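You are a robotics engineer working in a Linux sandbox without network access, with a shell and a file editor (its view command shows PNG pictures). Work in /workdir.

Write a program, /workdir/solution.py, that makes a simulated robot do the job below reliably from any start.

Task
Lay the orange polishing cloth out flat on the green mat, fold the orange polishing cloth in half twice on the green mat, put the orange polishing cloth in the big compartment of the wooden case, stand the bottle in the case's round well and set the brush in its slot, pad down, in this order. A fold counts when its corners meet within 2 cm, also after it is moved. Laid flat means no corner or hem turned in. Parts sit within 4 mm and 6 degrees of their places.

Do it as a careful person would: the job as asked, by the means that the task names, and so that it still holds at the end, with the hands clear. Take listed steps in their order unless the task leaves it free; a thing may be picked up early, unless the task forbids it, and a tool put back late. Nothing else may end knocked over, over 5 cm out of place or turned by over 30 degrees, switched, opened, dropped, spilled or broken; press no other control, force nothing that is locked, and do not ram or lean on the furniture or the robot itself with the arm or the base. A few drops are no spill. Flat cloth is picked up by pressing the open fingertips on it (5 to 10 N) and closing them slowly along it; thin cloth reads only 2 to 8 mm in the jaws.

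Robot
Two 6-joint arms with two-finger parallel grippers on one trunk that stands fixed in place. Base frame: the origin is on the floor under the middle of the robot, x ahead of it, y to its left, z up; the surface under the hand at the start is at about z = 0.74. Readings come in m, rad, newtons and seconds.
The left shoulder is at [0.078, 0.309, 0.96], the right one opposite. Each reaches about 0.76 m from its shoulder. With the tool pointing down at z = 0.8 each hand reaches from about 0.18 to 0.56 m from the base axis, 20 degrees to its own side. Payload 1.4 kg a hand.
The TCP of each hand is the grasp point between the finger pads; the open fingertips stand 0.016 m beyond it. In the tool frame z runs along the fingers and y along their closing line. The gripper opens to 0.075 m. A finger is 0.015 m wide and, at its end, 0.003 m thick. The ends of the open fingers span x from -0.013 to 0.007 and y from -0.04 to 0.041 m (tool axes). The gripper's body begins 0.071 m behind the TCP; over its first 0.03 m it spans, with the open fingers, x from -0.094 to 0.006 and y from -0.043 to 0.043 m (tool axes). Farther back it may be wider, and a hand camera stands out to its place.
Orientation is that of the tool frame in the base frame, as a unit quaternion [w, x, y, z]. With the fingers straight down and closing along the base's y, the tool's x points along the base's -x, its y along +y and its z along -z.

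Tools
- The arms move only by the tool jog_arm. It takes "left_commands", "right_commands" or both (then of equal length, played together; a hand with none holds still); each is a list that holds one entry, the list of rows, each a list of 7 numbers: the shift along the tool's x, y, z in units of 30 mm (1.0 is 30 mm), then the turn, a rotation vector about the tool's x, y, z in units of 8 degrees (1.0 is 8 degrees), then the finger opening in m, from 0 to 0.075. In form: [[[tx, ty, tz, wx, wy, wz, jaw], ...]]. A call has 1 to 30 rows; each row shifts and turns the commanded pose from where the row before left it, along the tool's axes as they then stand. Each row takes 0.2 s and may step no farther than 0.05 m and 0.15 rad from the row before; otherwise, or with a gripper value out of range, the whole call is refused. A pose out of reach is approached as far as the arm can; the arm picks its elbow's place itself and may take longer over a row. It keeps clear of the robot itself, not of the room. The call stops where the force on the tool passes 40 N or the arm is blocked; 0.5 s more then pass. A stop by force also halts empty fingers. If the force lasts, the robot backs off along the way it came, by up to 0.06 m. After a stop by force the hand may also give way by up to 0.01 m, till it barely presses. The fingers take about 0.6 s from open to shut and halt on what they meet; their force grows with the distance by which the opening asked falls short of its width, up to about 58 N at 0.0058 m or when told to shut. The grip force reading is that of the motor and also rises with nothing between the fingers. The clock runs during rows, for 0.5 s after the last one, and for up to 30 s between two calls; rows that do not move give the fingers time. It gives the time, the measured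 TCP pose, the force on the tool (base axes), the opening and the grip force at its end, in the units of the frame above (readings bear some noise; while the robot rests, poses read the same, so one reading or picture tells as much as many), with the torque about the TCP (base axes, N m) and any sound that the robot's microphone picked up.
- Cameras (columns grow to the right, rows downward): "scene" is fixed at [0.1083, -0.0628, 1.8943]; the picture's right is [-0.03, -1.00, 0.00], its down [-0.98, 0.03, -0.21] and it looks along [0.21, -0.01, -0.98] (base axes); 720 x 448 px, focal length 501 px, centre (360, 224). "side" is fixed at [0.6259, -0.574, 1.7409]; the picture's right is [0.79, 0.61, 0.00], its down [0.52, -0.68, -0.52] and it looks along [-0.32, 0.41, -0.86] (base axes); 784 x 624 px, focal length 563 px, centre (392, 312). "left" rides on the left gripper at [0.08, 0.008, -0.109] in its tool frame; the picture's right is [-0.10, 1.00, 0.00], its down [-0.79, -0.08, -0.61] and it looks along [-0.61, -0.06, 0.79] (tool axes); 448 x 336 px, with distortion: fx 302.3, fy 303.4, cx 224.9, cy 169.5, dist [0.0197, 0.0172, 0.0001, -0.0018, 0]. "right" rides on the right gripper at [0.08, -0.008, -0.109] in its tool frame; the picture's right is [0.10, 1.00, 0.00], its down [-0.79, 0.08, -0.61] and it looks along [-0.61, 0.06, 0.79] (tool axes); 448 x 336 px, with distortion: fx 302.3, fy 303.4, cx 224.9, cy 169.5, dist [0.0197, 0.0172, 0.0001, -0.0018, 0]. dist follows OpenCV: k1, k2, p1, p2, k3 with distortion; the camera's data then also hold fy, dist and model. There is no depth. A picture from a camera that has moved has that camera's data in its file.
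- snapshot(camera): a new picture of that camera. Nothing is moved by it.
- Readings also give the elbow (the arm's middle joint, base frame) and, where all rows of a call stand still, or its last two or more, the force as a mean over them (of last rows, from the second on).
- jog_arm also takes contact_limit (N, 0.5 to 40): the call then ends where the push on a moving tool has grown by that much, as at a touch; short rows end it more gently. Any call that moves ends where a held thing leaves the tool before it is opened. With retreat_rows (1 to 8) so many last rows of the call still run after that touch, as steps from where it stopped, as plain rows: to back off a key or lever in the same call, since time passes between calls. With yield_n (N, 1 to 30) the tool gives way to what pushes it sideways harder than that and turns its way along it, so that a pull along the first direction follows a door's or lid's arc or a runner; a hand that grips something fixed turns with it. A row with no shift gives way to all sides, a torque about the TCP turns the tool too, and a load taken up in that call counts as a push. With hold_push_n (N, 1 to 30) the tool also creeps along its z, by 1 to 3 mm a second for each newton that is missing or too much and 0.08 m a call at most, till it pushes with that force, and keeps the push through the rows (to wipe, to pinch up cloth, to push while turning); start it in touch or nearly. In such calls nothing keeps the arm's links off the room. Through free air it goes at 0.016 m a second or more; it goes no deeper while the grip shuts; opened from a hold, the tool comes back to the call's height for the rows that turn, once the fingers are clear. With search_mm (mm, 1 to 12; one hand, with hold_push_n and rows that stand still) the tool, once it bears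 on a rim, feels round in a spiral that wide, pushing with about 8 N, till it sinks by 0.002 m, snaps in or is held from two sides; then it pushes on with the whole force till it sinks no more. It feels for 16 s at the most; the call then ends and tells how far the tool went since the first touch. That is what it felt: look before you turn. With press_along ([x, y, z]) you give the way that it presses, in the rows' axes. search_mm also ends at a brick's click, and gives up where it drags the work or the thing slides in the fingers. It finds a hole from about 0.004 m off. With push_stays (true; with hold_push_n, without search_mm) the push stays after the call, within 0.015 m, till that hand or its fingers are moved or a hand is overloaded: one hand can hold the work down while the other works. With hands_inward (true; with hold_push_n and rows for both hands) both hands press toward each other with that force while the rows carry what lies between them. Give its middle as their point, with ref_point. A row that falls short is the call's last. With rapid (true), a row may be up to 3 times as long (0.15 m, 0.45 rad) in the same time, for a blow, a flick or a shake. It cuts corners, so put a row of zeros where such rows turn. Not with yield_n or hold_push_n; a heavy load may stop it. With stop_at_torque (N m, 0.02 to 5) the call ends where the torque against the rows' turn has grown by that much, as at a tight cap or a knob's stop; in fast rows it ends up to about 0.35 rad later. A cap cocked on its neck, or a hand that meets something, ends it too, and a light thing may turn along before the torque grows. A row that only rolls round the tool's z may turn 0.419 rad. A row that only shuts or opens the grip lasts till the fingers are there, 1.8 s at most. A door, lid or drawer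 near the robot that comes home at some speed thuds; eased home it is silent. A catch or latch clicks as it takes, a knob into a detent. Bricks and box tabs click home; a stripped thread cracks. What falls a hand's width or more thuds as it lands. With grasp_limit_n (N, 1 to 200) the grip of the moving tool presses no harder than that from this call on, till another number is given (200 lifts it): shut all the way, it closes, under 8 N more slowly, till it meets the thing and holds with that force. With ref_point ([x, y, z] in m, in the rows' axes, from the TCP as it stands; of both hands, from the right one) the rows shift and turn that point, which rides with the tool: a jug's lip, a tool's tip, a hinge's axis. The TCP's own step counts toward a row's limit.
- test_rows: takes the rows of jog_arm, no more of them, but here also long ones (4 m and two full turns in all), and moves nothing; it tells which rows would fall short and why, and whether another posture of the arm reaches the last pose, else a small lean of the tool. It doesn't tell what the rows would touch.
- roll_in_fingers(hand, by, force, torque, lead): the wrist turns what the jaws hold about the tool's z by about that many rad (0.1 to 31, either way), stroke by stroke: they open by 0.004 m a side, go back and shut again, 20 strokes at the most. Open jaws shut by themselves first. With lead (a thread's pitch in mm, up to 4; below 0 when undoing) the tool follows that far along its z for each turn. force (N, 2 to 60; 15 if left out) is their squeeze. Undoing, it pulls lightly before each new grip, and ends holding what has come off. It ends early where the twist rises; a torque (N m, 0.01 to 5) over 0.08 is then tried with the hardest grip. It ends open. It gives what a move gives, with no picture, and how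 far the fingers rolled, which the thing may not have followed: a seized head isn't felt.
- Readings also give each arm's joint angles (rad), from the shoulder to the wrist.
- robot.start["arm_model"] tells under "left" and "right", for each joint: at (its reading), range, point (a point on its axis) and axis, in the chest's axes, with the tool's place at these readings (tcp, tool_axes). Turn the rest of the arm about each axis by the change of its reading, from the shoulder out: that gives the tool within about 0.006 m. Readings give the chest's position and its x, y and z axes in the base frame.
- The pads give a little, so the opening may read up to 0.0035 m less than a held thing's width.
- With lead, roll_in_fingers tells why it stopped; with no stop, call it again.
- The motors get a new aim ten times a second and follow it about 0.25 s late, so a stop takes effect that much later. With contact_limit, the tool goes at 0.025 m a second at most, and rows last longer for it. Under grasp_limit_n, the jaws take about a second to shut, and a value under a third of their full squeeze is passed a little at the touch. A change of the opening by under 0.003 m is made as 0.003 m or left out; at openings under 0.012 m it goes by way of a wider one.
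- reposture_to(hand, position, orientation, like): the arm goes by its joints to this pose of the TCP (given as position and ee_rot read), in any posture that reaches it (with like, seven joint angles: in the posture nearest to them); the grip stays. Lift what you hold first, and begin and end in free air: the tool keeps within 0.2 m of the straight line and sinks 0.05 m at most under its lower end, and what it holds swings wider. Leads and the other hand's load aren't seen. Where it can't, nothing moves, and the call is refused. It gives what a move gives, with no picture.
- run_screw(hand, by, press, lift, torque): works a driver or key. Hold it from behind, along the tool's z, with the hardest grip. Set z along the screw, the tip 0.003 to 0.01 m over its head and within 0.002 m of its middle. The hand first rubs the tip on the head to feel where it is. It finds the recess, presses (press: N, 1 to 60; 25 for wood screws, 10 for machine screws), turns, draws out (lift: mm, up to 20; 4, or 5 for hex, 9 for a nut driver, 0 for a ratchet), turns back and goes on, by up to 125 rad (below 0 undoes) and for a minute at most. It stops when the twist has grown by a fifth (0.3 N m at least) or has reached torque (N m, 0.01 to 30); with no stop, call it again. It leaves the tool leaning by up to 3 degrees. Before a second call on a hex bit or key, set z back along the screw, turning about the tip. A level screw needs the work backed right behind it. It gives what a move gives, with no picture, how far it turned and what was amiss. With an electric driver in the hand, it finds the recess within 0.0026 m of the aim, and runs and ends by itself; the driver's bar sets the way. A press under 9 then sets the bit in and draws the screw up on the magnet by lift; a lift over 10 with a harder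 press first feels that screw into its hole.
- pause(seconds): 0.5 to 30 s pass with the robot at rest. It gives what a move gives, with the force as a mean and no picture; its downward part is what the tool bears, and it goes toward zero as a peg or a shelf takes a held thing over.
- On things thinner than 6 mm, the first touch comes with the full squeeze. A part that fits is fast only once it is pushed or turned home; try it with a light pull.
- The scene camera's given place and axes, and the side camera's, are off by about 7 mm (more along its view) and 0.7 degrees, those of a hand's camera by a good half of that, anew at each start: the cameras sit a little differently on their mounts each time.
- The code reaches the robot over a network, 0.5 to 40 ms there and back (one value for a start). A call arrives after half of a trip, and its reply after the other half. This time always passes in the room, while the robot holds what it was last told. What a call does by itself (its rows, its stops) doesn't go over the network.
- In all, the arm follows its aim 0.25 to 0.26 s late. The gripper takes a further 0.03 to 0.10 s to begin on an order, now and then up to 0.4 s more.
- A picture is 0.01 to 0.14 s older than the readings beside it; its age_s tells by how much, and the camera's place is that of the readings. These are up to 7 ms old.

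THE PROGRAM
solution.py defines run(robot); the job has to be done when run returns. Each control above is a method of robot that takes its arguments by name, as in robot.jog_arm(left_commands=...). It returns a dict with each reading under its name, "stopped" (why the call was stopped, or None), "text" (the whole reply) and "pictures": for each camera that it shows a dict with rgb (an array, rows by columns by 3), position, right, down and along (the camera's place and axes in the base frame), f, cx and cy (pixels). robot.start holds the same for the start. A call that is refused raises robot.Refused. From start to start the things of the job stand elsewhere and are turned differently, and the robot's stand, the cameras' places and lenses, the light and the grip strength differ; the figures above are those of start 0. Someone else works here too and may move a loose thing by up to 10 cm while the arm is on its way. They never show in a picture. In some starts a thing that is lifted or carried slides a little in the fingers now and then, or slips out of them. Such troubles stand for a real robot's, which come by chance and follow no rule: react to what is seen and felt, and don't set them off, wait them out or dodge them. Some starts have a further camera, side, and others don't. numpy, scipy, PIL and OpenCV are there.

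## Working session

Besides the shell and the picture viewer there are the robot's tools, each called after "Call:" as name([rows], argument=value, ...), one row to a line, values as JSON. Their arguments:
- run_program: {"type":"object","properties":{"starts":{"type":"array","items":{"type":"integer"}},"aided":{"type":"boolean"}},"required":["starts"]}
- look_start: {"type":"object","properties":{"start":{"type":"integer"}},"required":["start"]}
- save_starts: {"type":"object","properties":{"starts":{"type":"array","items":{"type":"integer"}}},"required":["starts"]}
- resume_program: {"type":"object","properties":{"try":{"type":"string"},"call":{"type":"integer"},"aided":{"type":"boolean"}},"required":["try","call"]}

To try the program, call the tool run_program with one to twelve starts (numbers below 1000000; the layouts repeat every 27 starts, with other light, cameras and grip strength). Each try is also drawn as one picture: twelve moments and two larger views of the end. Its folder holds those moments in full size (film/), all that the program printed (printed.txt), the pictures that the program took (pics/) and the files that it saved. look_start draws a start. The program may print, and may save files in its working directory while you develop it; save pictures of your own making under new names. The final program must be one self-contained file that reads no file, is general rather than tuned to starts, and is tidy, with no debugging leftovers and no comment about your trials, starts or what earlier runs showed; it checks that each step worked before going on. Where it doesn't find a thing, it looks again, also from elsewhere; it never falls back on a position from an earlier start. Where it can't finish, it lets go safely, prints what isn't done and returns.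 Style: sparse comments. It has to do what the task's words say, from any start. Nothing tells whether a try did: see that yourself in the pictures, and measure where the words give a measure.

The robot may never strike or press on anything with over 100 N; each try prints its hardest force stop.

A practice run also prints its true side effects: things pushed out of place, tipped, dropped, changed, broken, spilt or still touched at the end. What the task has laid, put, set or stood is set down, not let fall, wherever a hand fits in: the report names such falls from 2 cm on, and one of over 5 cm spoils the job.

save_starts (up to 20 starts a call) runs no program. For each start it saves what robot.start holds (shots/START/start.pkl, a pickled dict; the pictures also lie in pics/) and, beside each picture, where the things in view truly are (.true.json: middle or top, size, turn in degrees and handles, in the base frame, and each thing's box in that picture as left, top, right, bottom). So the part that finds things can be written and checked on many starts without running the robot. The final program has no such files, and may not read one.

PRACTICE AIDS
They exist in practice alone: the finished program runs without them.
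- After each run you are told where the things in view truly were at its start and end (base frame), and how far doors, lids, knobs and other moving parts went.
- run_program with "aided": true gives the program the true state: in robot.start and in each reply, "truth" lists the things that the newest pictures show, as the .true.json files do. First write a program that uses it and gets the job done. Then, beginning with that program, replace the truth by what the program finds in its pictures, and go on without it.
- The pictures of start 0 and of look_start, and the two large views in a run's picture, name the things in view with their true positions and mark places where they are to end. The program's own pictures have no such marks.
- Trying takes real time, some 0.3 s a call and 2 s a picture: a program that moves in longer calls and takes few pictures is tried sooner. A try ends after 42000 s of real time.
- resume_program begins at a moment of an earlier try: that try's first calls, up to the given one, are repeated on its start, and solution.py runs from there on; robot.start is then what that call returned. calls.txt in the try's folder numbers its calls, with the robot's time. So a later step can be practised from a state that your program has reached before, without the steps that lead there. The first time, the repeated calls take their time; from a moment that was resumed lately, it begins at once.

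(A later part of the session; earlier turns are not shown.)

View /workdir/view/t.png

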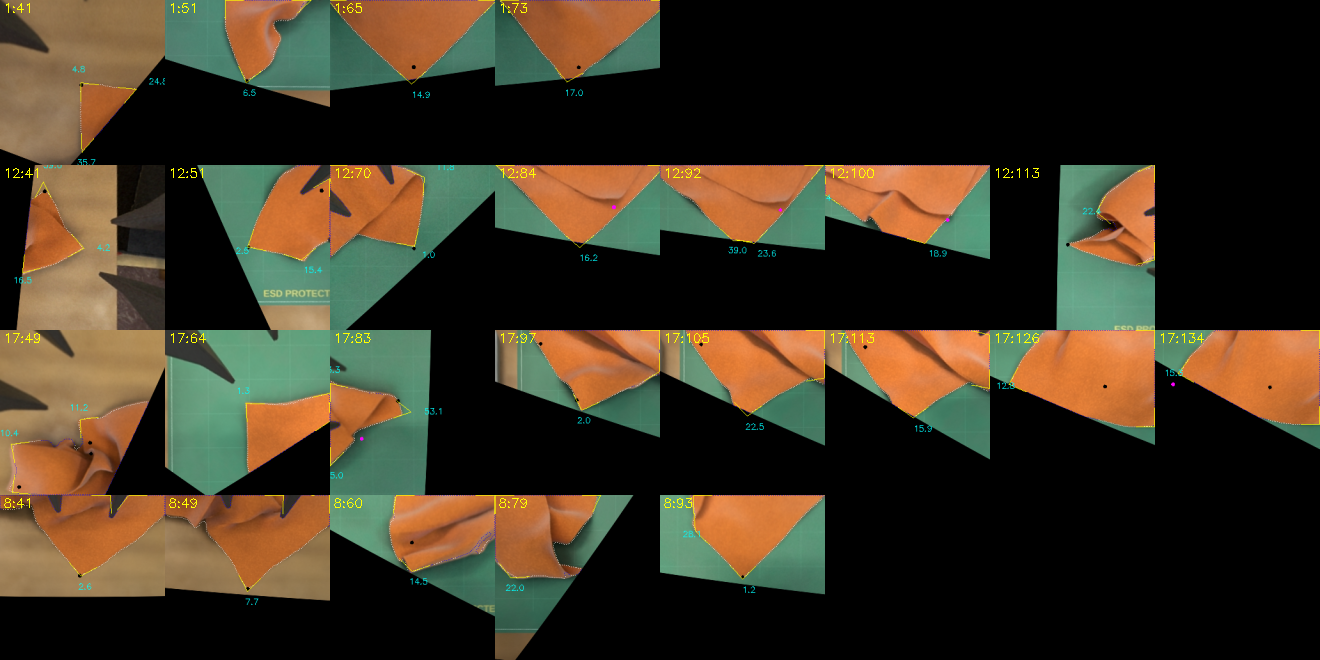

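```bash
cd /workdir && ls && ls src tools && wc -l src/* && cat src/a_core.py
```

```text
pics
runs
shots
solution.py
src
start0
tools
view
src:
a_core.py
b_hands.py
c_see.py
d_spread.py
dev.py
exp1.py
exp2.py
exp3.py
exp4.py
exp5.py
exp6.py
exp7.py
exp8.py
exp_cal.py
k.py
kin0.py

tools:
build.py
calfit.py
calfit2.py
calfit3.py
calfit4.py
col.py
colfit.py
crop.py
drawshape.py
kp.py
ortho.py
overview.py
poses.py
seq.py
tile.py
tips.py
tips2.py
  572 src/a_core.py
  135 src/b_hands.py
  100 src/c_see.py
  128 src/d_spread.py
   63 src/dev.py
   47 src/exp1.py
   19 src/exp2.py
   60 src/exp3.py
   37 src/exp4.py
   25 src/exp5.py
   36 src/exp6.py
   28 src/exp7.py
    4 src/exp8.py
   49 src/exp_cal.py
   31 src/k.py
   45 src/kin0.py
 1379 total
"""Spread, fold and pack the polishing cloth, then stow the bottle and the brush."""
import re
from itertools import product

import cv2
import numpy as np
from scipy import ndimage as ndi
from scipy.optimize import least_squares, minimize
from scipy.spatial.transform import Rotation

TABLE = 0.74
MAT_HALF = np.array([0.15, 0.18])
OPEN = 0.075
TIP = 0.016
UP = np.array([0.0, 0.0, 1.0])
DOWN = np.diag([-1.0, 1.0, -1.0])


class Failed(Exception):
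    pass


class Slipped(Failed):
    pass


# ---------------------------------------------------------------- geometry

def rot(v):
    return cv2.Rodrigues(np.array(v, float))[0]


def rotvec(R):
    return Rotation.from_matrix(R).as_rotvec()


def norm(v):
    return float(np.linalg.norm(v))


def unit(v):
    v = np.asarray(v, float)
    return v / (np.linalg.norm(v, axis=-1, keepdims=True) + 1e-12)


def heading(v):
    return float(np.arctan2(v[1], v[0]))


def way(angle):
    return np.array([np.cos(angle), np.sin(angle)])


def wrap(angle, period=2 * np.pi):
    return (angle + period / 2) % period - period / 2


def at(xy, height=0.0):
    return np.array([xy[0], xy[1], TABLE + height])


def tool(yaw, tilt=0.0, lean=0.0):
    """Fingers down, closing across `yaw`; tilt swings them towards `yaw`, lean to its left."""
    return rot([0, 0, yaw]) @ rot([lean, 0, 0]) @ rot([0, -tilt, 0]) @ DOWN


def blend(a, b, t):
    return a[0] + (b[0] - a[0]) * t, a[1] @ rot(rotvec(a[1].T @ b[1]) * t)


class View:
    """A picture with the pose of its camera."""

    def __init__(self, pic):
        self.rgb = np.asarray(pic["rgb"])
        self.pos = np.array(pic["position"], float)
        axes = np.array([pic["right"], pic["down"], pic["along"]], float).T
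        self.R = Rotation.from_matrix(axes).as_matrix()
        self.K = np.array([[pic["f"], 0, pic["cx"] - 0.5],
                           [0, pic.get("fy", pic["f"]), pic["cy"] - 0.5], [0, 0, 1]], float)
        self.dist = np.array(pic.get("dist", np.zeros(5)), float)
        self.free = np.ones(self.rgb.shape[:2], bool)

    def rays(self, uv):
        uv = np.asarray(uv, float).reshape(-1, 1, 2)
        flat = cv2.undistortPoints(uv, self.K, self.dist).reshape(-1, 2)
        return unit(np.c_[flat, np.ones(len(flat))])

    def hit(self, uv, height=0.0):
        d = self.rays(uv) @ self.R.T
        return self.pos + d * ((TABLE + height - self.pos[2]) / np.minimum(d[:, 2], -1e-3))[:, None]

    def project(self, points):
        c = (np.asarray(points, float) - self.pos) @ self.R
        z = np.maximum(c[..., 2], 1e-3)
        x, y = np.clip(c[..., 0] / z, -3, 3), np.clip(c[..., 1] / z, -3, 3)
        k1, k2, p1, p2, k3 = self.dist
        r2 = np.minimum(x * x + y * y, 1.5)
        gain = 1 + r2 * (k1 + r2 * (k2 + r2 * k3))
        u = x * gain + 2 * p1 * x * y + p2 * (r2 + 2 * x * x)
        v = y * gain + p1 * (r2 + 2 * y * y) + 2 * p2 * x * y
        uv = np.stack([u * self.K[0, 0] + self.K[0, 2], v * self.K[1, 1] + self.K[1, 2]], -1)
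        uv[c[..., 2] < 1e-3] = -1e4
        return uv

    def sample(self, image, points, fill=0.0):
        """Values of `image` where these 3-D points (a 2-D array of them) appear."""
        uv = self.project(points).astype(np.float32)
        return cv2.remap(image.astype(np.float32), uv[..., 0], uv[..., 1], cv2.INTER_LINEAR,
                         borderValue=(fill,) * 4)


class Grid:
    """A square raster on the table: rows run along x, columns along y."""

    def __init__(self, centre, half, step):
        self.step = step
        self.origin = np.array(centre[:2], float) - half
        n = int(round(2 * half / step)) + 1
        self.xy = self.origin + np.stack(np.mgrid[:n, :n], -1) * step

    def points(self, height=0.0):
        return np.dstack([self.xy, np.full(self.xy.shape[:2], TABLE + height)])

    def cell(self, xy):
        return (np.asarray(xy, float)[..., :2] - self.origin) / self.step

    def value(self, image, xy):
        c = self.cell(xy)
        flat = ndi.map_coordinates(image.astype(np.float32), c.reshape(-1, 2).T, order=1)
        return flat.reshape(c.shape[:-1])


# ---------------------------------------------------------------- arms

REST = np.array([0, 0, np.pi / 2, np.pi / 2, np.pi / 2, 0])
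LOW = np.array([-2.58, -1.53, 0.50, -1.535, 0.035, -2.059])
HIGH = np.array([2.58, 2.05, 3.05, 1.535, 3.106, 2.059])
WRIST = np.array([-0.044, 0, -0.1663])
FINGERTIPS = np.array([[0.0056, -0.0396, TIP], [0.0056, 0.0396, TIP]])
SAG = np.radians([0, 0.033, 0.06, 0.22, 0.2, 0])
STIFFNESS = np.array([80, 80, 80, 10, 10, 10])
PLAY = np.radians([0, 0, 0, 0.08, 0.14, 0])
# base shift and tilt, six joint zeros, camera shift and turn
PRIOR = np.array([0.014, 0.012, 0.003, 0.004, 0.014, 0.012, 0.008, 0.01, 0.035, 0.025, 0.06,
                  0.006, 0.004, 0.007, 0.007, 0.005, 0.005])


class Arm:
    """Kinematics of one arm, as read from the motors and as calibrated against the mat."""

    def __init__(self, side, start):
        self.side = side
        self.sign = s = 1 if side == "left" else -1
        self.base = np.array([0.06, 0.3 * s])
        self.pivots = np.array([[0.06, 0, 0.9191], [0.08, 0, 0.96], [0.08, 0, 1.224], [0.325, 0, 1.284],
                                [0.3645, 0, 1.21], [0.325, 0, 1.1747]]) + [0, 0.3 * s, 0]
        self.axes = np.array([[0, 0, -s], [0, 1, 0], [0, 1, 0], [0, 1, 0], [s, 0, 0], [0, 0, s]], float)
        self.rest_tcp = np.array([0.281, 0.3 * s, 1.0437])
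        self.lens = np.array([0.0802, 0.0078, -0.1102] if s > 0 else [0.0792, -0.0067, -0.1089])
        self.lens_axes = rot(np.radians([-28.45, -31.36, 91.71] if s > 0 else [-30.55, -27.72, 81.04]))
        self.error = np.zeros(len(PRIOR))
        self.jaw = OPEN
        self.holding = 0.0
        self.body = 0.0
        self.read(start)
        self.command = self.reading

    def read(self, reply):
        w, x, y, z = reply[self.side + "_ee_rot"]
        self.reading = (np.array(reply[self.side + "_position"], float),
                        Rotation.from_quat([x, y, z, w]).as_matrix())
        self.q = np.array(reply[self.side + "_joint angles"], float)[[0, 1, 3, 4, 5, 6]]
        self.width = reply[self.side + "_grip_width"]
        self.grip = reply[self.side + "_grasp_force"]
        self.force = np.array(reply.get(self.side + "_mean force", reply[self.side + "_wrist_force"]), float)

    def chain(self, q, R=np.eye(3), t=np.zeros(3)):
        pivots, axes = np.zeros((6, 3)), np.zeros((6, 3))
        for i, (o, a) in enumerate(zip(self.pivots, self.axes)):
            pivots[i], axes[i] = R @ o + t, R @ a
            turn = rot(a * (q[i] - REST[i]))
            R, t = R @ turn, t + R @ (o - turn @ o)
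        return (R @ self.rest_tcp + t, R @ DOWN), pivots, axes

    def joints(self, pose):
        """Joint angles for a pose, and how far (rad) they stay inside their ranges."""
        p, R = pose
        w = p + R @ WRIST - [*self.base, 0.96]
        yaw = np.arctan2(w[1], w[0])
        M = rot([0, 0, -yaw]) @ R @ DOWN
        pitch, swing = np.arctan2(M[0, 2], M[2, 2]), np.arcsin(np.clip(-M[1, 2], -1, 1))
        roll = np.arctan2(M[1, 0], M[1, 1])
        r, z = np.hypot(w[0], w[1]) - 0.02 + 0.074 * np.sin(pitch), w[2] + 0.074 * np.cos(pitch)
        upper, fore = 0.264, np.hypot(0.245, 0.06)
        c = (r * r + z * z - upper ** 2 - fore ** 2) / (2 * upper * fore)
        bend = np.arccos(np.clip(c, -1, 1))
        shoulder = np.arctan2(r, z) - np.arctan2(fore * np.sin(bend), upper + fore * np.cos(bend))
        elbow = bend - np.arctan2(0.245, 0.06)
        s = self.sign
        q = np.array([-s * yaw, shoulder, elbow, pitch - shoulder - elbow, s * swing, s * roll]) + REST
        return q, min((q - LOW).min(), (HIGH - q).min()) - 10 * max(c - 1, 0)

    def true_chain(self, q):
        (p, R), o, a = self.chain(q)
        wrist = p + R @ WRIST
        masses = np.array([1.2, 1.0, 0.45, 0.4, 0.35, 0.75])
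        centres = np.array([(o[1] + o[2]) / 2, (o[2] + o[3]) / 2, o[3], (o[3] + wrist) / 2, wrist,
                            p + R @ [-0.035, 0, -0.09]])
        load = np.zeros(6)
        for i, first in ((1, 0), (2, 1), (3, 3), (4, 4)):
            arm = masses[first:] @ (centres[first:] - o[i])
            load[i] = 9.81 * (a[i, 1] * arm[0] - a[i, 0] * arm[1])
        e = self.error
        tilt = rot([e[3], e[4], 0])
        q = q + e[5:11] + SAG * load + PLAY * np.tanh(load / 0.1)
        return self.chain(q, tilt, e[:3] + self.pivots[0] - tilt @ self.pivots[0])

    def true(self, pose):
        """Where the tool really is when the motors read `pose`."""
        q = self.joints(pose)[0]
        (p0, R0), (p1, R1) = self.chain(q)[0], self.true_chain(q)[0]
        return p1 + pose[0] - p0, R1 @ rot(rotvec(R0.T @ pose[1]))

    def nominal(self, pose):
        guess = pose
        for _ in range(3):
            p, R = self.true(guess)
            guess = guess[0] + pose[0] - p, rot(rotvec(pose[1] @ R.T @ guess[1]))
        return guess

    def margin(self, pose):
        rough = self.joints(pose)[1]
        return self.joints(self.nominal(pose))[1] if -0.3 < rough < 0.35 else rough

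    @property
    def pose(self):
        return self.true(self.reading)

    @property
    def aim(self):
        return self.true(self.command)

    def pressing(self, pose, newtons):
        """The command under which the fingertips at `pose` bear straight down with this force."""
        q = self.joints(self.nominal(pose))[0]
        (p, R), o, a = self.chain(q)
        return self.chain(q - newtons * np.cross(a, p + R @ [0, 0, TIP] - o)[:, 2] / STIFFNESS)[0]

    def bearing(self, xy):
        return heading(np.asarray(xy)[:2] - self.base)

    def camera(self, pose):
        e = self.error
        return pose[0] + pose[1] @ (self.lens + e[11:14]), pose[1] @ self.lens_axes @ rot(e[14:])

    def place(self, view):
        """Gives a hand picture the true pose of its camera."""
        if not hasattr(view, "reading"):
            R = view.R @ self.lens_axes.T
            view.reading = (view.pos - R @ self.lens, R)
        view.tool = self.true(view.reading)
        view.pos, view.R = self.camera(view.tool)
        return view

    def calibrate(self, views, mat):
        edges = [(v, v.rays(uv)) for v in views for uv in [mat_edge(v)] if len(uv) > 10]
        tips = find_fingertips(views)
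        if len(edges) < 4:
            return False
        loose = np.linalg.inv(np.diag(np.repeat([0.0004, 0.0012], 3) ** 2))
        for k in range(12):
            H, g = np.diag(1 / PRIOR ** 2), -self.error / PRIOR ** 2
            misses = []
            for view, rays in edges:
                self.place(view)
                r, J = mat.misfit(view.pos, view.R, rays)
                misses.append(np.abs(r))
                _, o, a = self.true_chain(self.joints(view.reading)[0])
                o, a = np.vstack([o[0], o[0], o]), np.vstack([np.eye(3)[:2], a])
                T = np.zeros((6, len(PRIOR)))
                T[:3, :3], T[:3, 3:11], T[3:, 3:11] = np.eye(3), np.cross(a, view.pos - o).T, a.T
                T[:3, 11:14], T[3:, 14:] = view.tool[1], view.R
                Jw = J / (1.44 * (1 + (r / max(1.0, 30 * 0.5 ** k)) ** 2))[:, None]
                keep = T.T @ loose @ np.linalg.inv(loose + J.T @ Jw)
                H += keep @ J.T @ Jw @ T
                g -= keep @ Jw.T @ r
            for tip, ray in zip(FINGERTIPS, tips):
                axes = self.lens_axes @ rot(self.error[14:])
                c = axes.T @ (tip - self.lens - self.error[11:14])
                P = np.array([[1, 0, -c[0] / c[2]], [0, 1, -c[1] / c[2]]]) / c[2] / 0.0018
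                J = np.zeros((2, len(PRIOR)))
                J[:, 11:14], J[:, 14:] = -P @ axes.T, P @ np.cross(np.eye(3), c)
                r = (c[:2] / c[2] - ray[:2] / ray[2]) / 0.0018
                w = 1 / (1 + (norm(r) / max(4.0, 100 * 0.5 ** k)) ** 2)
                H += w * J.T @ J
                g -= w * J.T @ r
            self.error = self.error + np.linalg.solve(H, g)
        for view in views:
            self.place(view)
        self.fit = np.median(np.concatenate(misses))
        return self.fit < 0.8


def find_fingertips(views):
    light = np.median([v.rgb.astype(np.float32).sum(2) for v in views], 0)
    found = []
    for left in (90, 250):
        patch = light[85:190, left:left + 110]
        dark = cv2.resize(patch, None, fx=4, fy=4) < np.percentile(patch, [3, 60]).mean()
        v, u = np.nonzero(largest(dark))
        top = v < v.min() + 6
        found.append([(u[top].mean() + 0.5) / 4 - 0.5 + left, v.min() / 4 + 84.5])
    return views[0].rays(found)


def largest(mask):
    labels, count = ndi.label(mask)
    return labels == np.argmax(np.bincount(labels[mask])) if count else mask


# ---------------------------------------------------------------- the mat

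def greenness(rgb, blur=0.8):
    im = cv2.GaussianBlur(rgb.astype(np.float32), (0, 0), blur)
    light = im.sum(2) + 10
    green = (im[..., 1] - im[..., 0]) / light
    return green, light, (green > 0.03) & (im[..., 1] > im[..., 2]) & (light > 120)


def chroma(rgb, blur=0.7):
    """Redness, yellowness and brightness, all as logarithms."""
    log = np.log(cv2.GaussianBlur(rgb.astype(np.float32), (0, 0), blur) + 4)
    return np.dstack([log[..., 0] - log[..., 1], log[..., 1] - log[..., 2], log[..., 0]])


def mat_edge(view):
    """Sub-pixel points where the mat meets the bare table."""
    green, light, mask = greenness(view.rgb)
    mask = cv2.morphologyEx(mask.astype(np.uint8), cv2.MORPH_OPEN, np.ones((3, 3), np.uint8))
    steps = np.arange(-5, 5.01, 0.5)
    found = [np.zeros((0, 2))]
    for c in cv2.findContours(mask, cv2.RETR_EXTERNAL, cv2.CHAIN_APPROX_NONE)[0]:
        if cv2.contourArea(c) < 300:
            continue
        c = c[:, 0].astype(float)
        t = unit(np.roll(c, -4, 0) - np.roll(c, 4, 0))
        out = np.c_[-t[:, 1], t[:, 0]]
        P = c[:, None] + out[:, None] * steps[:, None]
        G, L = (ndi.map_coordinates(a, [P[..., 1], P[..., 0]], order=1) for a in (green, light))
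        good = (G[:, 0] > 0.05) & (G[:, -1] < -0.04) & (G[:, -1] > -0.19) & (L.min(1) > 0.65 * L[:, 0])
        D = G * L
        f = (D - D[:, -1:]) / (D[:, :1] - D[:, -1:] + 1e-6)
        i, n = np.maximum(np.argmax(f < 0.5, 1), 1), np.arange(len(c))
        k = steps[i - 1] + 0.5 * (f[n, i - 1] - 0.5) / (f[n, i - 1] - f[n, i] + 1e-6)
        found.append((c + out * k[:, None])[good][::3])
    return np.vstack(found)


class Mat:
    """The mat is the common reference of all cameras and both arms."""

    def __init__(self, centre, yaw):
        self.centre, self.yaw = np.array(centre, float), yaw
        self.R = rot([0, 0, yaw])

    def point(self, x, y):
        return self.centre + self.R[:2, :2] @ [x, y]

    def local(self, xy):
        return (np.asarray(xy)[..., :2] - self.centre) @ self.R[:2, :2]

    def misfit(self, pos, R, rays):
        """Miss of each ray from the nearest edge, in pixels, and its slope by a twist of the camera."""
        d = rays @ R.T
        P = pos + d * ((TABLE - pos[2]) / np.minimum(d[:, 2], -1e-3))[:, None]
        local = self.local(P)
        over = np.abs(local) - MAT_HALF
        axis, n = np.argmax(over, 1), np.arange(len(P))
        out, along = self.R.T[axis] * np.sign(local[n, axis])[:, None], self.R.T[1 - axis]
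        m = np.cross(P - out * over[n, axis][:, None] - pos, along)
        far = np.linalg.norm(m, axis=1, keepdims=True)
        scale = 302 * np.sign((m * out).sum(1))[:, None]
        return (m * d * scale / far).sum(1), np.c_[np.cross(d, along), np.cross(d, m)] * scale / far

    def table_colour(self, views):
        grid = Grid(self.centre, 0.3, 0.004)
        over = (np.abs(self.local(grid.xy)) - MAT_HALF).max(-1)
        ring = (over > 0.015) & (over < 0.08) & (self.local(grid.xy)[..., 0] > -0.1)
        seen = np.vstack([v.sample(chroma(v.rgb), grid.points(), np.nan)[ring] for v in views])
        seen = seen[np.isfinite(seen[:, 0])]
        return np.median(seen[(seen[:, 0] > 0.08) & (seen[:, 0] < 0.42) & (seen[:, 2] > 4.3)], 0)

    def align(self, view):
        """Corrects the pose of a fixed camera."""
        rays = view.rays(mat_edge(view))
        if len(rays) < 30:
            return
        pos, R, x = view.pos, view.R, np.zeros(6)
        sigma = np.repeat([0.012, 0.012], 3)
        for k in range(10):
            r, J = self.misfit(pos + x[:3], rot(x[3:]) @ R, rays)
            Jw = J / (0.3 * (1 + (r / max(0.4, 10 * 0.5 ** k)) ** 2))[:, None]
            x -= np.linalg.solve(J.T @ Jw + np.diag(1 / sigma ** 2), Jw.T @ r + x / sigma ** 2)
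        view.pos, view.R = pos + x[:3], rot(x[3:]) @ R


def find_mat(views):
    fits = []
    for view in views:
        grid = Grid([0.5, 0.0], 0.6, 0.004)
        seen = largest(ndi.binary_opening(view.sample(greenness(view.rgb)[2], grid.points()) > 0.5))
        if seen.sum() * grid.step ** 2 < 0.5 * 4 * MAT_HALF.prod():
            continue
        centre, size, angle = cv2.minAreaRect(grid.xy[seen].astype(np.float32))
        if np.abs(np.sort(size) - 2 * MAT_HALF).max() < 0.025:
            yaw = np.radians(angle) + (np.pi / 2 if size[0] > size[1] else 0)
            fits.append([*centre, wrap(yaw, np.pi)])
    if fits:
        x, y, yaw = np.mean(fits, 0)
        return Mat([x, y], yaw)
    return None


# ---------------------------------------------------------------- motion

class Rig:
    """Both arms and all cameras, in the frame that the mat defines."""

    def __init__(self, robot):
        self.robot = robot
        self.left, self.right = self.arms = [Arm(side, robot.start) for side in ("left", "right")]
        self.fixed = {name: None for name in ("scene", "side") if name in robot.start["pictures"]}
        self.mat = None
        self.wood = {}
        self.obstacles = []

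    def other(self, arm):
        return self.left if arm is self.right else self.right

    def send(self, plan, **options):
        """Plays lists of (nominal pose, jaw); returns whether all of it was carried out."""
        steps = [{arm: own[min(i, len(own) - 1)] for arm, own in plan.items()}
                 for i in range(max(len(own) for own in plan.values()))]
        resumed = 0
        while steps:
            rows, reached = {arm: [] for arm in plan}, []
            done = 0
            while done < len(steps) and len(reached) < 30:
                parts = 1
                for arm, ((p, R), _) in steps[done].items():
                    p0, R0 = arm.command
                    parts = max(parts, np.ceil(max(norm(p - p0) / 0.048, norm(rotvec(R0.T @ R)) / 0.145)))
                for arm, (pose, arm.jaw) in steps[done].items():
                    (p0, R0), (p, R) = arm.command, blend(arm.command, pose, 1 / parts)
                    row = np.r_[R0.T @ (p - p0) / 0.03, np.degrees(rotvec(R0.T @ R)) / 8]
                    rows[arm].append([*np.where(np.abs(row) < 1e-6, 0, row).tolist(), float(arm.jaw)])
                    arm.command = p, R
                reached.append(done)
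                done += parts == 1
            reply = self.robot.jog_arm(**{arm.side + "_commands": [rows[arm]] for arm in plan}, **options)
            short = bool(reply["stopped"]) or "out of reach" in reply["text"]
            for arm in self.arms:
                arm.read(reply)
                if arm in plan and (short or "hold_push_n" in options):
                    arm.command = arm.reading
            for arm in self.arms:
                if arm.holding and arm.width < arm.holding:
                    arm.holding = 0.0
                    raise Slipped("the %s hand lost its hold" % arm.side)
            if short:
                row = re.search(r"row (\d+)", str(reply["stopped"]))
                resumed += 1
                if "left the tool" not in str(reply["stopped"]) or resumed > 3:
                    return False
                done = reached[min(int(row.group(1)) if row else 1, len(reached)) - 1]
            steps = steps[done:]
        return True

    def move(self, goals, speed=0.2, jaw=None, rest=0, **options):
        """Takes each arm through its list of true poses, all in step, on straight lines."""
        goals = {arm: [poses] if isinstance(poses, tuple) else poses for arm, poses in goals.items()}
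        plan = {arm: [] for arm in goals}
        last = {arm: arm.aim for arm in goals}
        for i in range(max(len(poses) for poses in goals.values())):
            ends = {arm: poses[min(i, len(poses) - 1)] for arm, poses in goals.items()}
            count = max(max(norm(ends[a][0] - last[a][0]) / (0.2 * min(speed, 0.21)),
                            norm(rotvec(last[a][1].T @ ends[a][1])) / min(0.125, speed)) for a in goals)
            count = max(1, int(np.ceil(count)))
            for arm in goals:
                width = arm.jaw if jaw is None else jaw
                plan[arm] += [(arm.nominal(blend(last[arm], ends[arm], (k + 1) / count)), width)
                              for k in range(count)]
            last = ends
        for steps in plan.values():
            steps += steps[-1:] * rest
        return self.send(plan, **options)

    def swing(self, goals, jaw=None, rest=1):
        """Like move, but through free air by the joints, so that no pose on the way is out of reach."""
        spans = {arm: (arm.joints(arm.command)[0], arm.joints(arm.nominal(pose))[0]) for arm, pose in goals.items()}
        count = 1
        for arm, (q0, q1) in spans.items():
            poses = [arm.chain(q0 + (q1 - q0) * t)[0] for t in np.linspace(0, 1, 9)]
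            for (p0, R0), (p1, R1) in zip(poses, poses[1:]):
                count = max(count, int(np.ceil(8 * max(norm(p1 - p0) / 0.045, norm(rotvec(R0.T @ R1)) / 0.14))))
        plan = {}
        for arm, (q0, q1) in spans.items():
            q1 = np.clip(q1, LOW + 0.02, HIGH - 0.02)
            plan[arm] = [(arm.chain(q0 + (q1 - q0) * min(k + 1, count) / count)[0], arm.jaw if jaw is None else jaw)
                         for k in range(count + rest)]
        return self.send(plan)

    def grip(self, arms, jaw, rows=1, **options):
        return self.send({arm: [(arm.command, arm.jaw + (jaw - arm.jaw) * (k + 1) / rows) for k in range(rows)]
                          for arm in arms}, **options)

    def look(self, camera):
        name = camera.side if isinstance(camera, Arm) else camera
        view = View(self.robot.snapshot(camera=name)["pictures"][name])
        view.wood = self.wood.get(name)
        if isinstance(camera, Arm):
            camera.place(view)
        elif self.fixed[name] is not None:
            view.pos, view.R = self.fixed[name]
        return view

    def overview(self):
        return [self.look(name) for name in self.fixed]

    def home(self, arm):
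        return np.array([0.27, 0.42 * arm.sign, 0.98]), tool(0.45 * arm.sign, 0.1)

    def park(self, *arms):
        self.swing({arm: self.home(arm) for arm in arms or self.arms})

    def survey_poses(self, arm, count):
        """Well spread poses from which the hand camera sees the edges of the mat."""
        options = []
        for yaw, tilt, lean, far in product(np.linspace(-1.2, 1.2, 9), np.linspace(-0.4, 0.5, 6),
                                            (-0.35, 0, 0.35), (0.33, 0.40, 0.47)):
            R = tool(arm.bearing(self.mat.centre) + yaw, tilt, lean)
            sight = R @ unit([-0.4, 0, 0.9])
            p = at(self.mat.centre) - far * sight - R @ arm.lens
            q, margin = arm.joints((p, R))
            if margin > 0.1 and sight[2] < -0.6 and p[2] > 0.9 and p[0] > 0.24 and p[1] * arm.sign > -0.14:
                options.append((q * [2, 1.5, 1.5, 1, 1.5, 0.7], (p, R)))
        chosen = [min(options, key=lambda o: o[0][5])]
        while len(chosen) < count:
            chosen.append(max(options, key=lambda o: min(norm(o[0] - c[0]) for c in chosen)))
        return [pose for _, pose in sorted(chosen, key=lambda o: o[0][5])]

    def calibrate(self):
        self.park()
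        views = self.overview()
        self.mat = find_mat(views)
        for name, view in zip(self.fixed, views):
            self.mat.align(view)
            self.fixed[name] = view.pos, view.R
            self.wood[name] = self.mat.table_colour([view])
        for arm in self.arms:
            views = []
            for count in (8, 13):
                for pose in self.survey_poses(arm, count):
                    self.swing({arm: pose})
                    views.append(self.look(arm))
                if arm.calibrate(views, self.mat):
                    break
            else:
                raise Failed("the %s hand's camera does not agree with the mat" % arm.side)
            self.wood[arm.side] = self.mat.table_colour(views)
            self.park(arm)
```

```bash
cd /workdir && cat src/b_hands.py src/c_see.py
```

```text
# ---------------------------------------------------------------- fingertips on the table

POINT = np.array([0.005, 0, TIP])
HULL = np.array([[0.115, 0.03, -0.085], [0.115, -0.03, -0.085], [-0.094, 0.043, -0.071],
                 [-0.094, -0.043, -0.071], [0.006, 0.043, -0.071], [0.006, -0.043, -0.071]])
BALLS = np.array([[-0.01, 0, -0.035, 0.028], [-0.045, 0, -0.1, 0.055], [-0.045, 0, -0.165, 0.067],
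                  [-0.05, 0, -0.23, 0.065], [0.085, 0, -0.11, 0.035]])
ROLL = 1.8


def tipped(xy, height, R):
    """The pose that puts the fingertips at this place."""
    return at(xy, height) - R @ POINT, R


def tip(arm):
    p, R = arm.pose
    return p + R @ POINT - at([0, 0])


def facing(R):
    """The yaw of an orientation, whatever its lean."""
    axis = np.cross(R[:, 2], -UP)
    upright = rot(unit(axis) * np.arctan2(norm(axis), -R[2, 2])) @ R
    return heading(-upright[:, 0])


def clear(rig, pose):
    """Whether the gripper's body and camera keep off the table, the things on it and the trunk."""
    p, R = pose
    hull = p + HULL @ R.T - at([0, 0])
    floor = np.zeros(len(hull))
    for centre, half, top in rig.obstacles:
        floor = np.where((np.abs(hull[:, :2] - centre) < half + 0.02).all(1), np.maximum(floor, top), floor)
    wrist = p + R @ WRIST
    return (hull[:, 2] - floor).min() > 0.008 and (wrist[0] > 0.22 or wrist[2] > 1.03)


def apart(poses):
    """The gap between the two hands."""
    sets = []
    for arm, (p, R) in poses.items():
        pivots = arm.chain(arm.joints((p, R))[0])[1]
        sets.append((np.vstack([p + BALLS[:, :3] @ R.T, pivots[3], (pivots[2] + pivots[3]) / 2]),
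                     np.r_[BALLS[:, 3], 0.053, 0.045]))
    (a, ra), (b, rb) = sets
    return (np.linalg.norm(a[:, None] - b, axis=2) - ra[:, None] - rb).min()


def rollable(arm, xy, yaw):
    return arm.bearing(xy) + np.clip(wrap(yaw - arm.bearing(xy)), -ROLL, ROLL)


def reach(rig, arm, xy, height, yaw, least=0.0):
    """Fingertips at this place, leaning outward by `least` or as much more as is needed."""
    out = arm.bearing(xy)
    axis = np.array([np.sin(out), -np.cos(out), 0])
    upright, best = tool(rollable(arm, xy, yaw)), None
    for tilt in np.r_[np.arange(least, 1.45, 0.04), np.arange(least - 0.04, -0.6, -0.04)]:
        pose = tipped(xy, height, rot(tilt * axis) @ upright)
        margin = arm.margin(pose) if clear(rig, pose) else -9
        if margin > 0.12:
            return pose
        if best is None or margin > best[0]:
            best = margin, pose
    return best[1]


def carry(rig, paths, speed=0.2, least=0.3, **options):
    """Takes fingertips through waypoints (x, y, height, yaw)."""
    last = {arm: np.r_[arm.aim[0] + arm.aim[1] @ POINT - at([0, 0]), facing(arm.aim[1])] for arm in paths}
    tilt = {arm: np.arccos(min(1, -arm.aim[1][2, 2])) for arm in paths}
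    goals = {arm: [] for arm in paths}
    for i in range(max(len(path) for path in paths.values())):
        ends = {arm: np.array(path[min(i, len(path) - 1)], float) for arm, path in paths.items()}
        for arm in paths:
            for w in (last[arm], ends[arm]):
                w[3] = rollable(arm, w, w[3])
        count = max(max(norm(ends[a][:3] - last[a][:3]) / (0.2 * speed), abs(ends[a][3] - last[a][3]) / 0.11)
                    for a in paths)
        count = max(1, int(np.ceil(count)))
        for arm, k in product(paths, range(count)):
            w = last[arm] + (ends[arm] - last[arm]) * (k + 1) / count
            tilt[arm] += np.clip(least - tilt[arm], -0.07, 0.07)
            goals[arm].append(reach(rig, arm, w[:2], w[2], w[3], tilt[arm]))
        last = ends
    return rig.move(goals, speed=0.21, **options)


def pinch_tool(rig, arm, xy, ridge, slack=0.7, least=0.0, beside=None):
    """An orientation that sets both fingertips down, about `ridge` running between them, or None."""
    out, other = arm.bearing(xy), rig.other(arm)
    options = product((0, np.pi), np.linspace(-slack, slack, 2 * int(slack / 0.1) + 1), np.arange(least, 0.66, 0.05))
    for flip, turn, tilt in sorted(options, key=lambda o: abs(o[1]) + 1.2 * o[2]
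                                   + 0.3 * abs(wrap(ridge + o[0] + o[1] - out))):
        yaw = ridge + flip + turn
        if abs(wrap(yaw - out)) < ROLL:
            R = tool(yaw, tilt * np.sign(np.cos(yaw - out)))
            low = tipped(xy, 0, R)
            if (arm.margin(low) > 0.12 and arm.margin(tipped(xy, 0.04, R)) > 0.1 and clear(rig, low)
                    and apart({arm: low, other: beside or other.aim}) > 0.02):
                return R
    return None


def hover(rig, places, gap, height=0.08):
    poses = {}
    for arm, (xy, R) in places.items():
        poses[arm] = tipped(xy, height, R)
        if arm.margin(poses[arm]) < 0.05:
            poses[arm] = reach(rig, arm, xy, height, facing(R), np.arccos(min(1, -R[2, 2])))
    return rig.swing(poses, jaw=gap)


def pinch(rig, places, gap=0.032, push=8.0, floor=0.0):
    """Each arm presses its open fingertips on the cloth at its (xy, orientation) and shuts them."""
    down = {arm: [tipped(xy, floor + h, R) for h in (0.04, 0.008)] for arm, (xy, R) in places.items()}
    if not rig.move(down, speed=0.12, jaw=gap):
        return False
    rig.send({arm: [(arm.pressing(tipped(xy, floor, R), f), gap) for f in np.linspace(0, push, 5)]
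              for arm, (xy, R) in places.items()})
    rig.grip(list(places), 0, rows=4)
    rig.move({arm: tipped(xy, floor + 0.02, R) for arm, (xy, R) in places.items()}, speed=0.1)
    for arm in places:
        arm.holding = 0.0007 if arm.width > 0.0007 else 0.0
    return all(arm.holding for arm in places)


def let_go(rig, arms, gap=0.03):
    for arm in arms:
        arm.holding = 0.0
    rig.grip(arms, gap)
    carry(rig, {arm: [[*tip(arm)[:2], tip(arm)[2] + 0.07, facing(arm.aim[1])]] for arm in arms}, speed=0.15)


# ---------------------------------------------------------------- seeing the cloth

SIDE = 0.25


def grow(mask, size):
    return cv2.dilate(mask.astype(np.uint8), np.ones((size, size), np.uint8)) > 0


def cloth_pixels(view):
    """Masks of the cloth and of the bare table or mat; everything else hides the table."""
    red, yellow, light = np.moveaxis(chroma(view.rgb) - view.wood, -1, 0)
    cloth = (red > 0.09 + 0.3 * np.maximum(yellow, 0)) & (light > -1.2)
    mat = red < -0.42
    border = grow(cloth, 5) & grow(mat, 5)
    cloth |= border & (red > -0.1) & (yellow > -0.25) & ~grow(~cloth & ~border & (np.abs(red) < 0.1), 3)
    bare = (mat | border | (np.abs(red - 0.3 * yellow) < 0.1) & (yellow > -0.17)) & ~cloth
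    return cloth, bare


class Corner:
    """A bend of the outline, with straight lines fitted to both its sides."""

    def __init__(self, shape, index):
        ring, step = shape.ring, shape.spacing
        self.index = index
        self.sides, self.lengths, lines, rough, known = [], [], [], [], []
        for sense in (1, -1):
            run = (index + sense * np.arange(int(0.27 / step))) % len(ring)
            near = slice(int(0.007 / step), int(0.034 / step))
            mean, along = fit_line(ring[run[near]])
            lines.append((mean, along))
            rough.append(np.std(cross(along, ring[run[near]] - mean)))
            known.append(shape.sure[run[:near.stop]].mean())
            length = 0.034
            while length < 0.26 and shape.sure[run[int(length / step)]]:
                points = ring[run[near.start:int((length + 0.008) / step)]]
                mean, along = fit_line(points)
                if np.abs(cross(along, points - mean)).max() > 0.002 + 0.015 * length:
                    break
                length += 0.008
            self.sides.append(lines[-1][1])
            self.lengths.append(length)
        (p, u), (q, v) = lines
        self.angle = np.arccos(np.clip(u @ v, -1, 1))
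        self.xy = p + u * cross(q - p, v) / cross(u, v) if abs(cross(u, v)) > 0.3 else ring[index]
        self.inward = unit(u + v)
        self.blunt = np.linalg.norm(ring - self.xy, axis=1).min()
        self.rough, self.known = max(rough), min(known)
        self.cost = ((self.angle - np.pi / 2) / 0.17) ** 2 + (self.blunt / (0.001 + shape.grain)) ** 2
        self.cost += (self.rough / 0.0007) ** 2 + 10 * (1 - self.known) + sum(0.03 / n for n in self.lengths)


def cross(a, b):
    return a[..., 0] * b[..., 1] - a[..., 1] * b[..., 0]


def fit_line(points):
    mean = points.mean(0)
    along = np.linalg.svd(points - mean, full_matrices=False)[2][0]
    return mean, along * np.sign(along @ (points[-1] - points[0]) + 1e-12)


class Shape:
    """The cloth's outline on the table, as these views show it."""

    def __init__(self, views, grid, hidden=(), height=0.001):
        self.grid, points = grid, grid.points(height)
        seen, free = [], []
        for view in views:
            cloth, bare = cloth_pixels(view)
            seen.append(view.sample(cv2.GaussianBlur(cloth.astype(np.float32), (0, 0), 0.6), points))
            free.append(view.sample(cv2.GaussianBlur(bare.astype(np.float32), (0, 0), 0.6), points))
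        self.grain = min(norm(v.pos - points[len(points) // 2, len(points) // 2]) / v.K[0, 0] for v in views)
        self.bare = np.max(free, 0) > 0.5
        mask = (np.max(seen, 0) > 0.5) & ~self.bare
        for centre, half, _ in hidden:
            mask &= (np.abs(grid.xy - centre) > half).any(-1)
        self.mask = ndi.binary_fill_holes(largest(ndi.binary_opening(mask, iterations=1)))
        self.area = self.mask.sum() * grid.step ** 2
        self.corners = []
        if self.area < 0.001:
            return
        self.centre = grid.xy[self.mask].mean(0)
        ring = cv2.findContours(self.mask.astype(np.uint8), cv2.RETR_EXTERNAL, cv2.CHAIN_APPROX_NONE)[0][0][:, 0, ::-1]
        ring = ndi.gaussian_filter1d(grid.origin + ring * grid.step, 1.0, axis=0, mode="wrap")
        run = np.r_[0, np.cumsum(np.linalg.norm(np.roll(ring, -1, 0) - ring, axis=1))]
        self.spacing = 0.001
        even = np.arange(0, run[-1], self.spacing)
        ring = np.stack([np.interp(even, run, np.r_[c, c[0]]) for c in ring.T], 1)
        self.ring = ring = ring if cross(ring, np.roll(ring, -1, 0)).sum() > 0 else ring[::-1]
        along = unit(np.roll(ring, -8, 0) - np.roll(ring, 8, 0))
        self.inward = np.c_[-along[:, 1], along[:, 0]]
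        self.sure = grid.value(self.bare, ring - self.inward * (0.002 + 1.5 * self.grain)) > 0.5
        ahead, behind = unit(np.roll(ring, -18, 0) - ring), unit(ring - np.roll(ring, 18, 0))
        bend = np.arctan2(cross(behind, ahead), (behind * ahead).sum(1))
        peaks = np.nonzero((bend > 0.6) & (bend == ndi.maximum_filter1d(bend, 25, mode="wrap")))[0]
        self.corners = sorted((Corner(self, i) for i in peaks), key=lambda c: c.cost)
```

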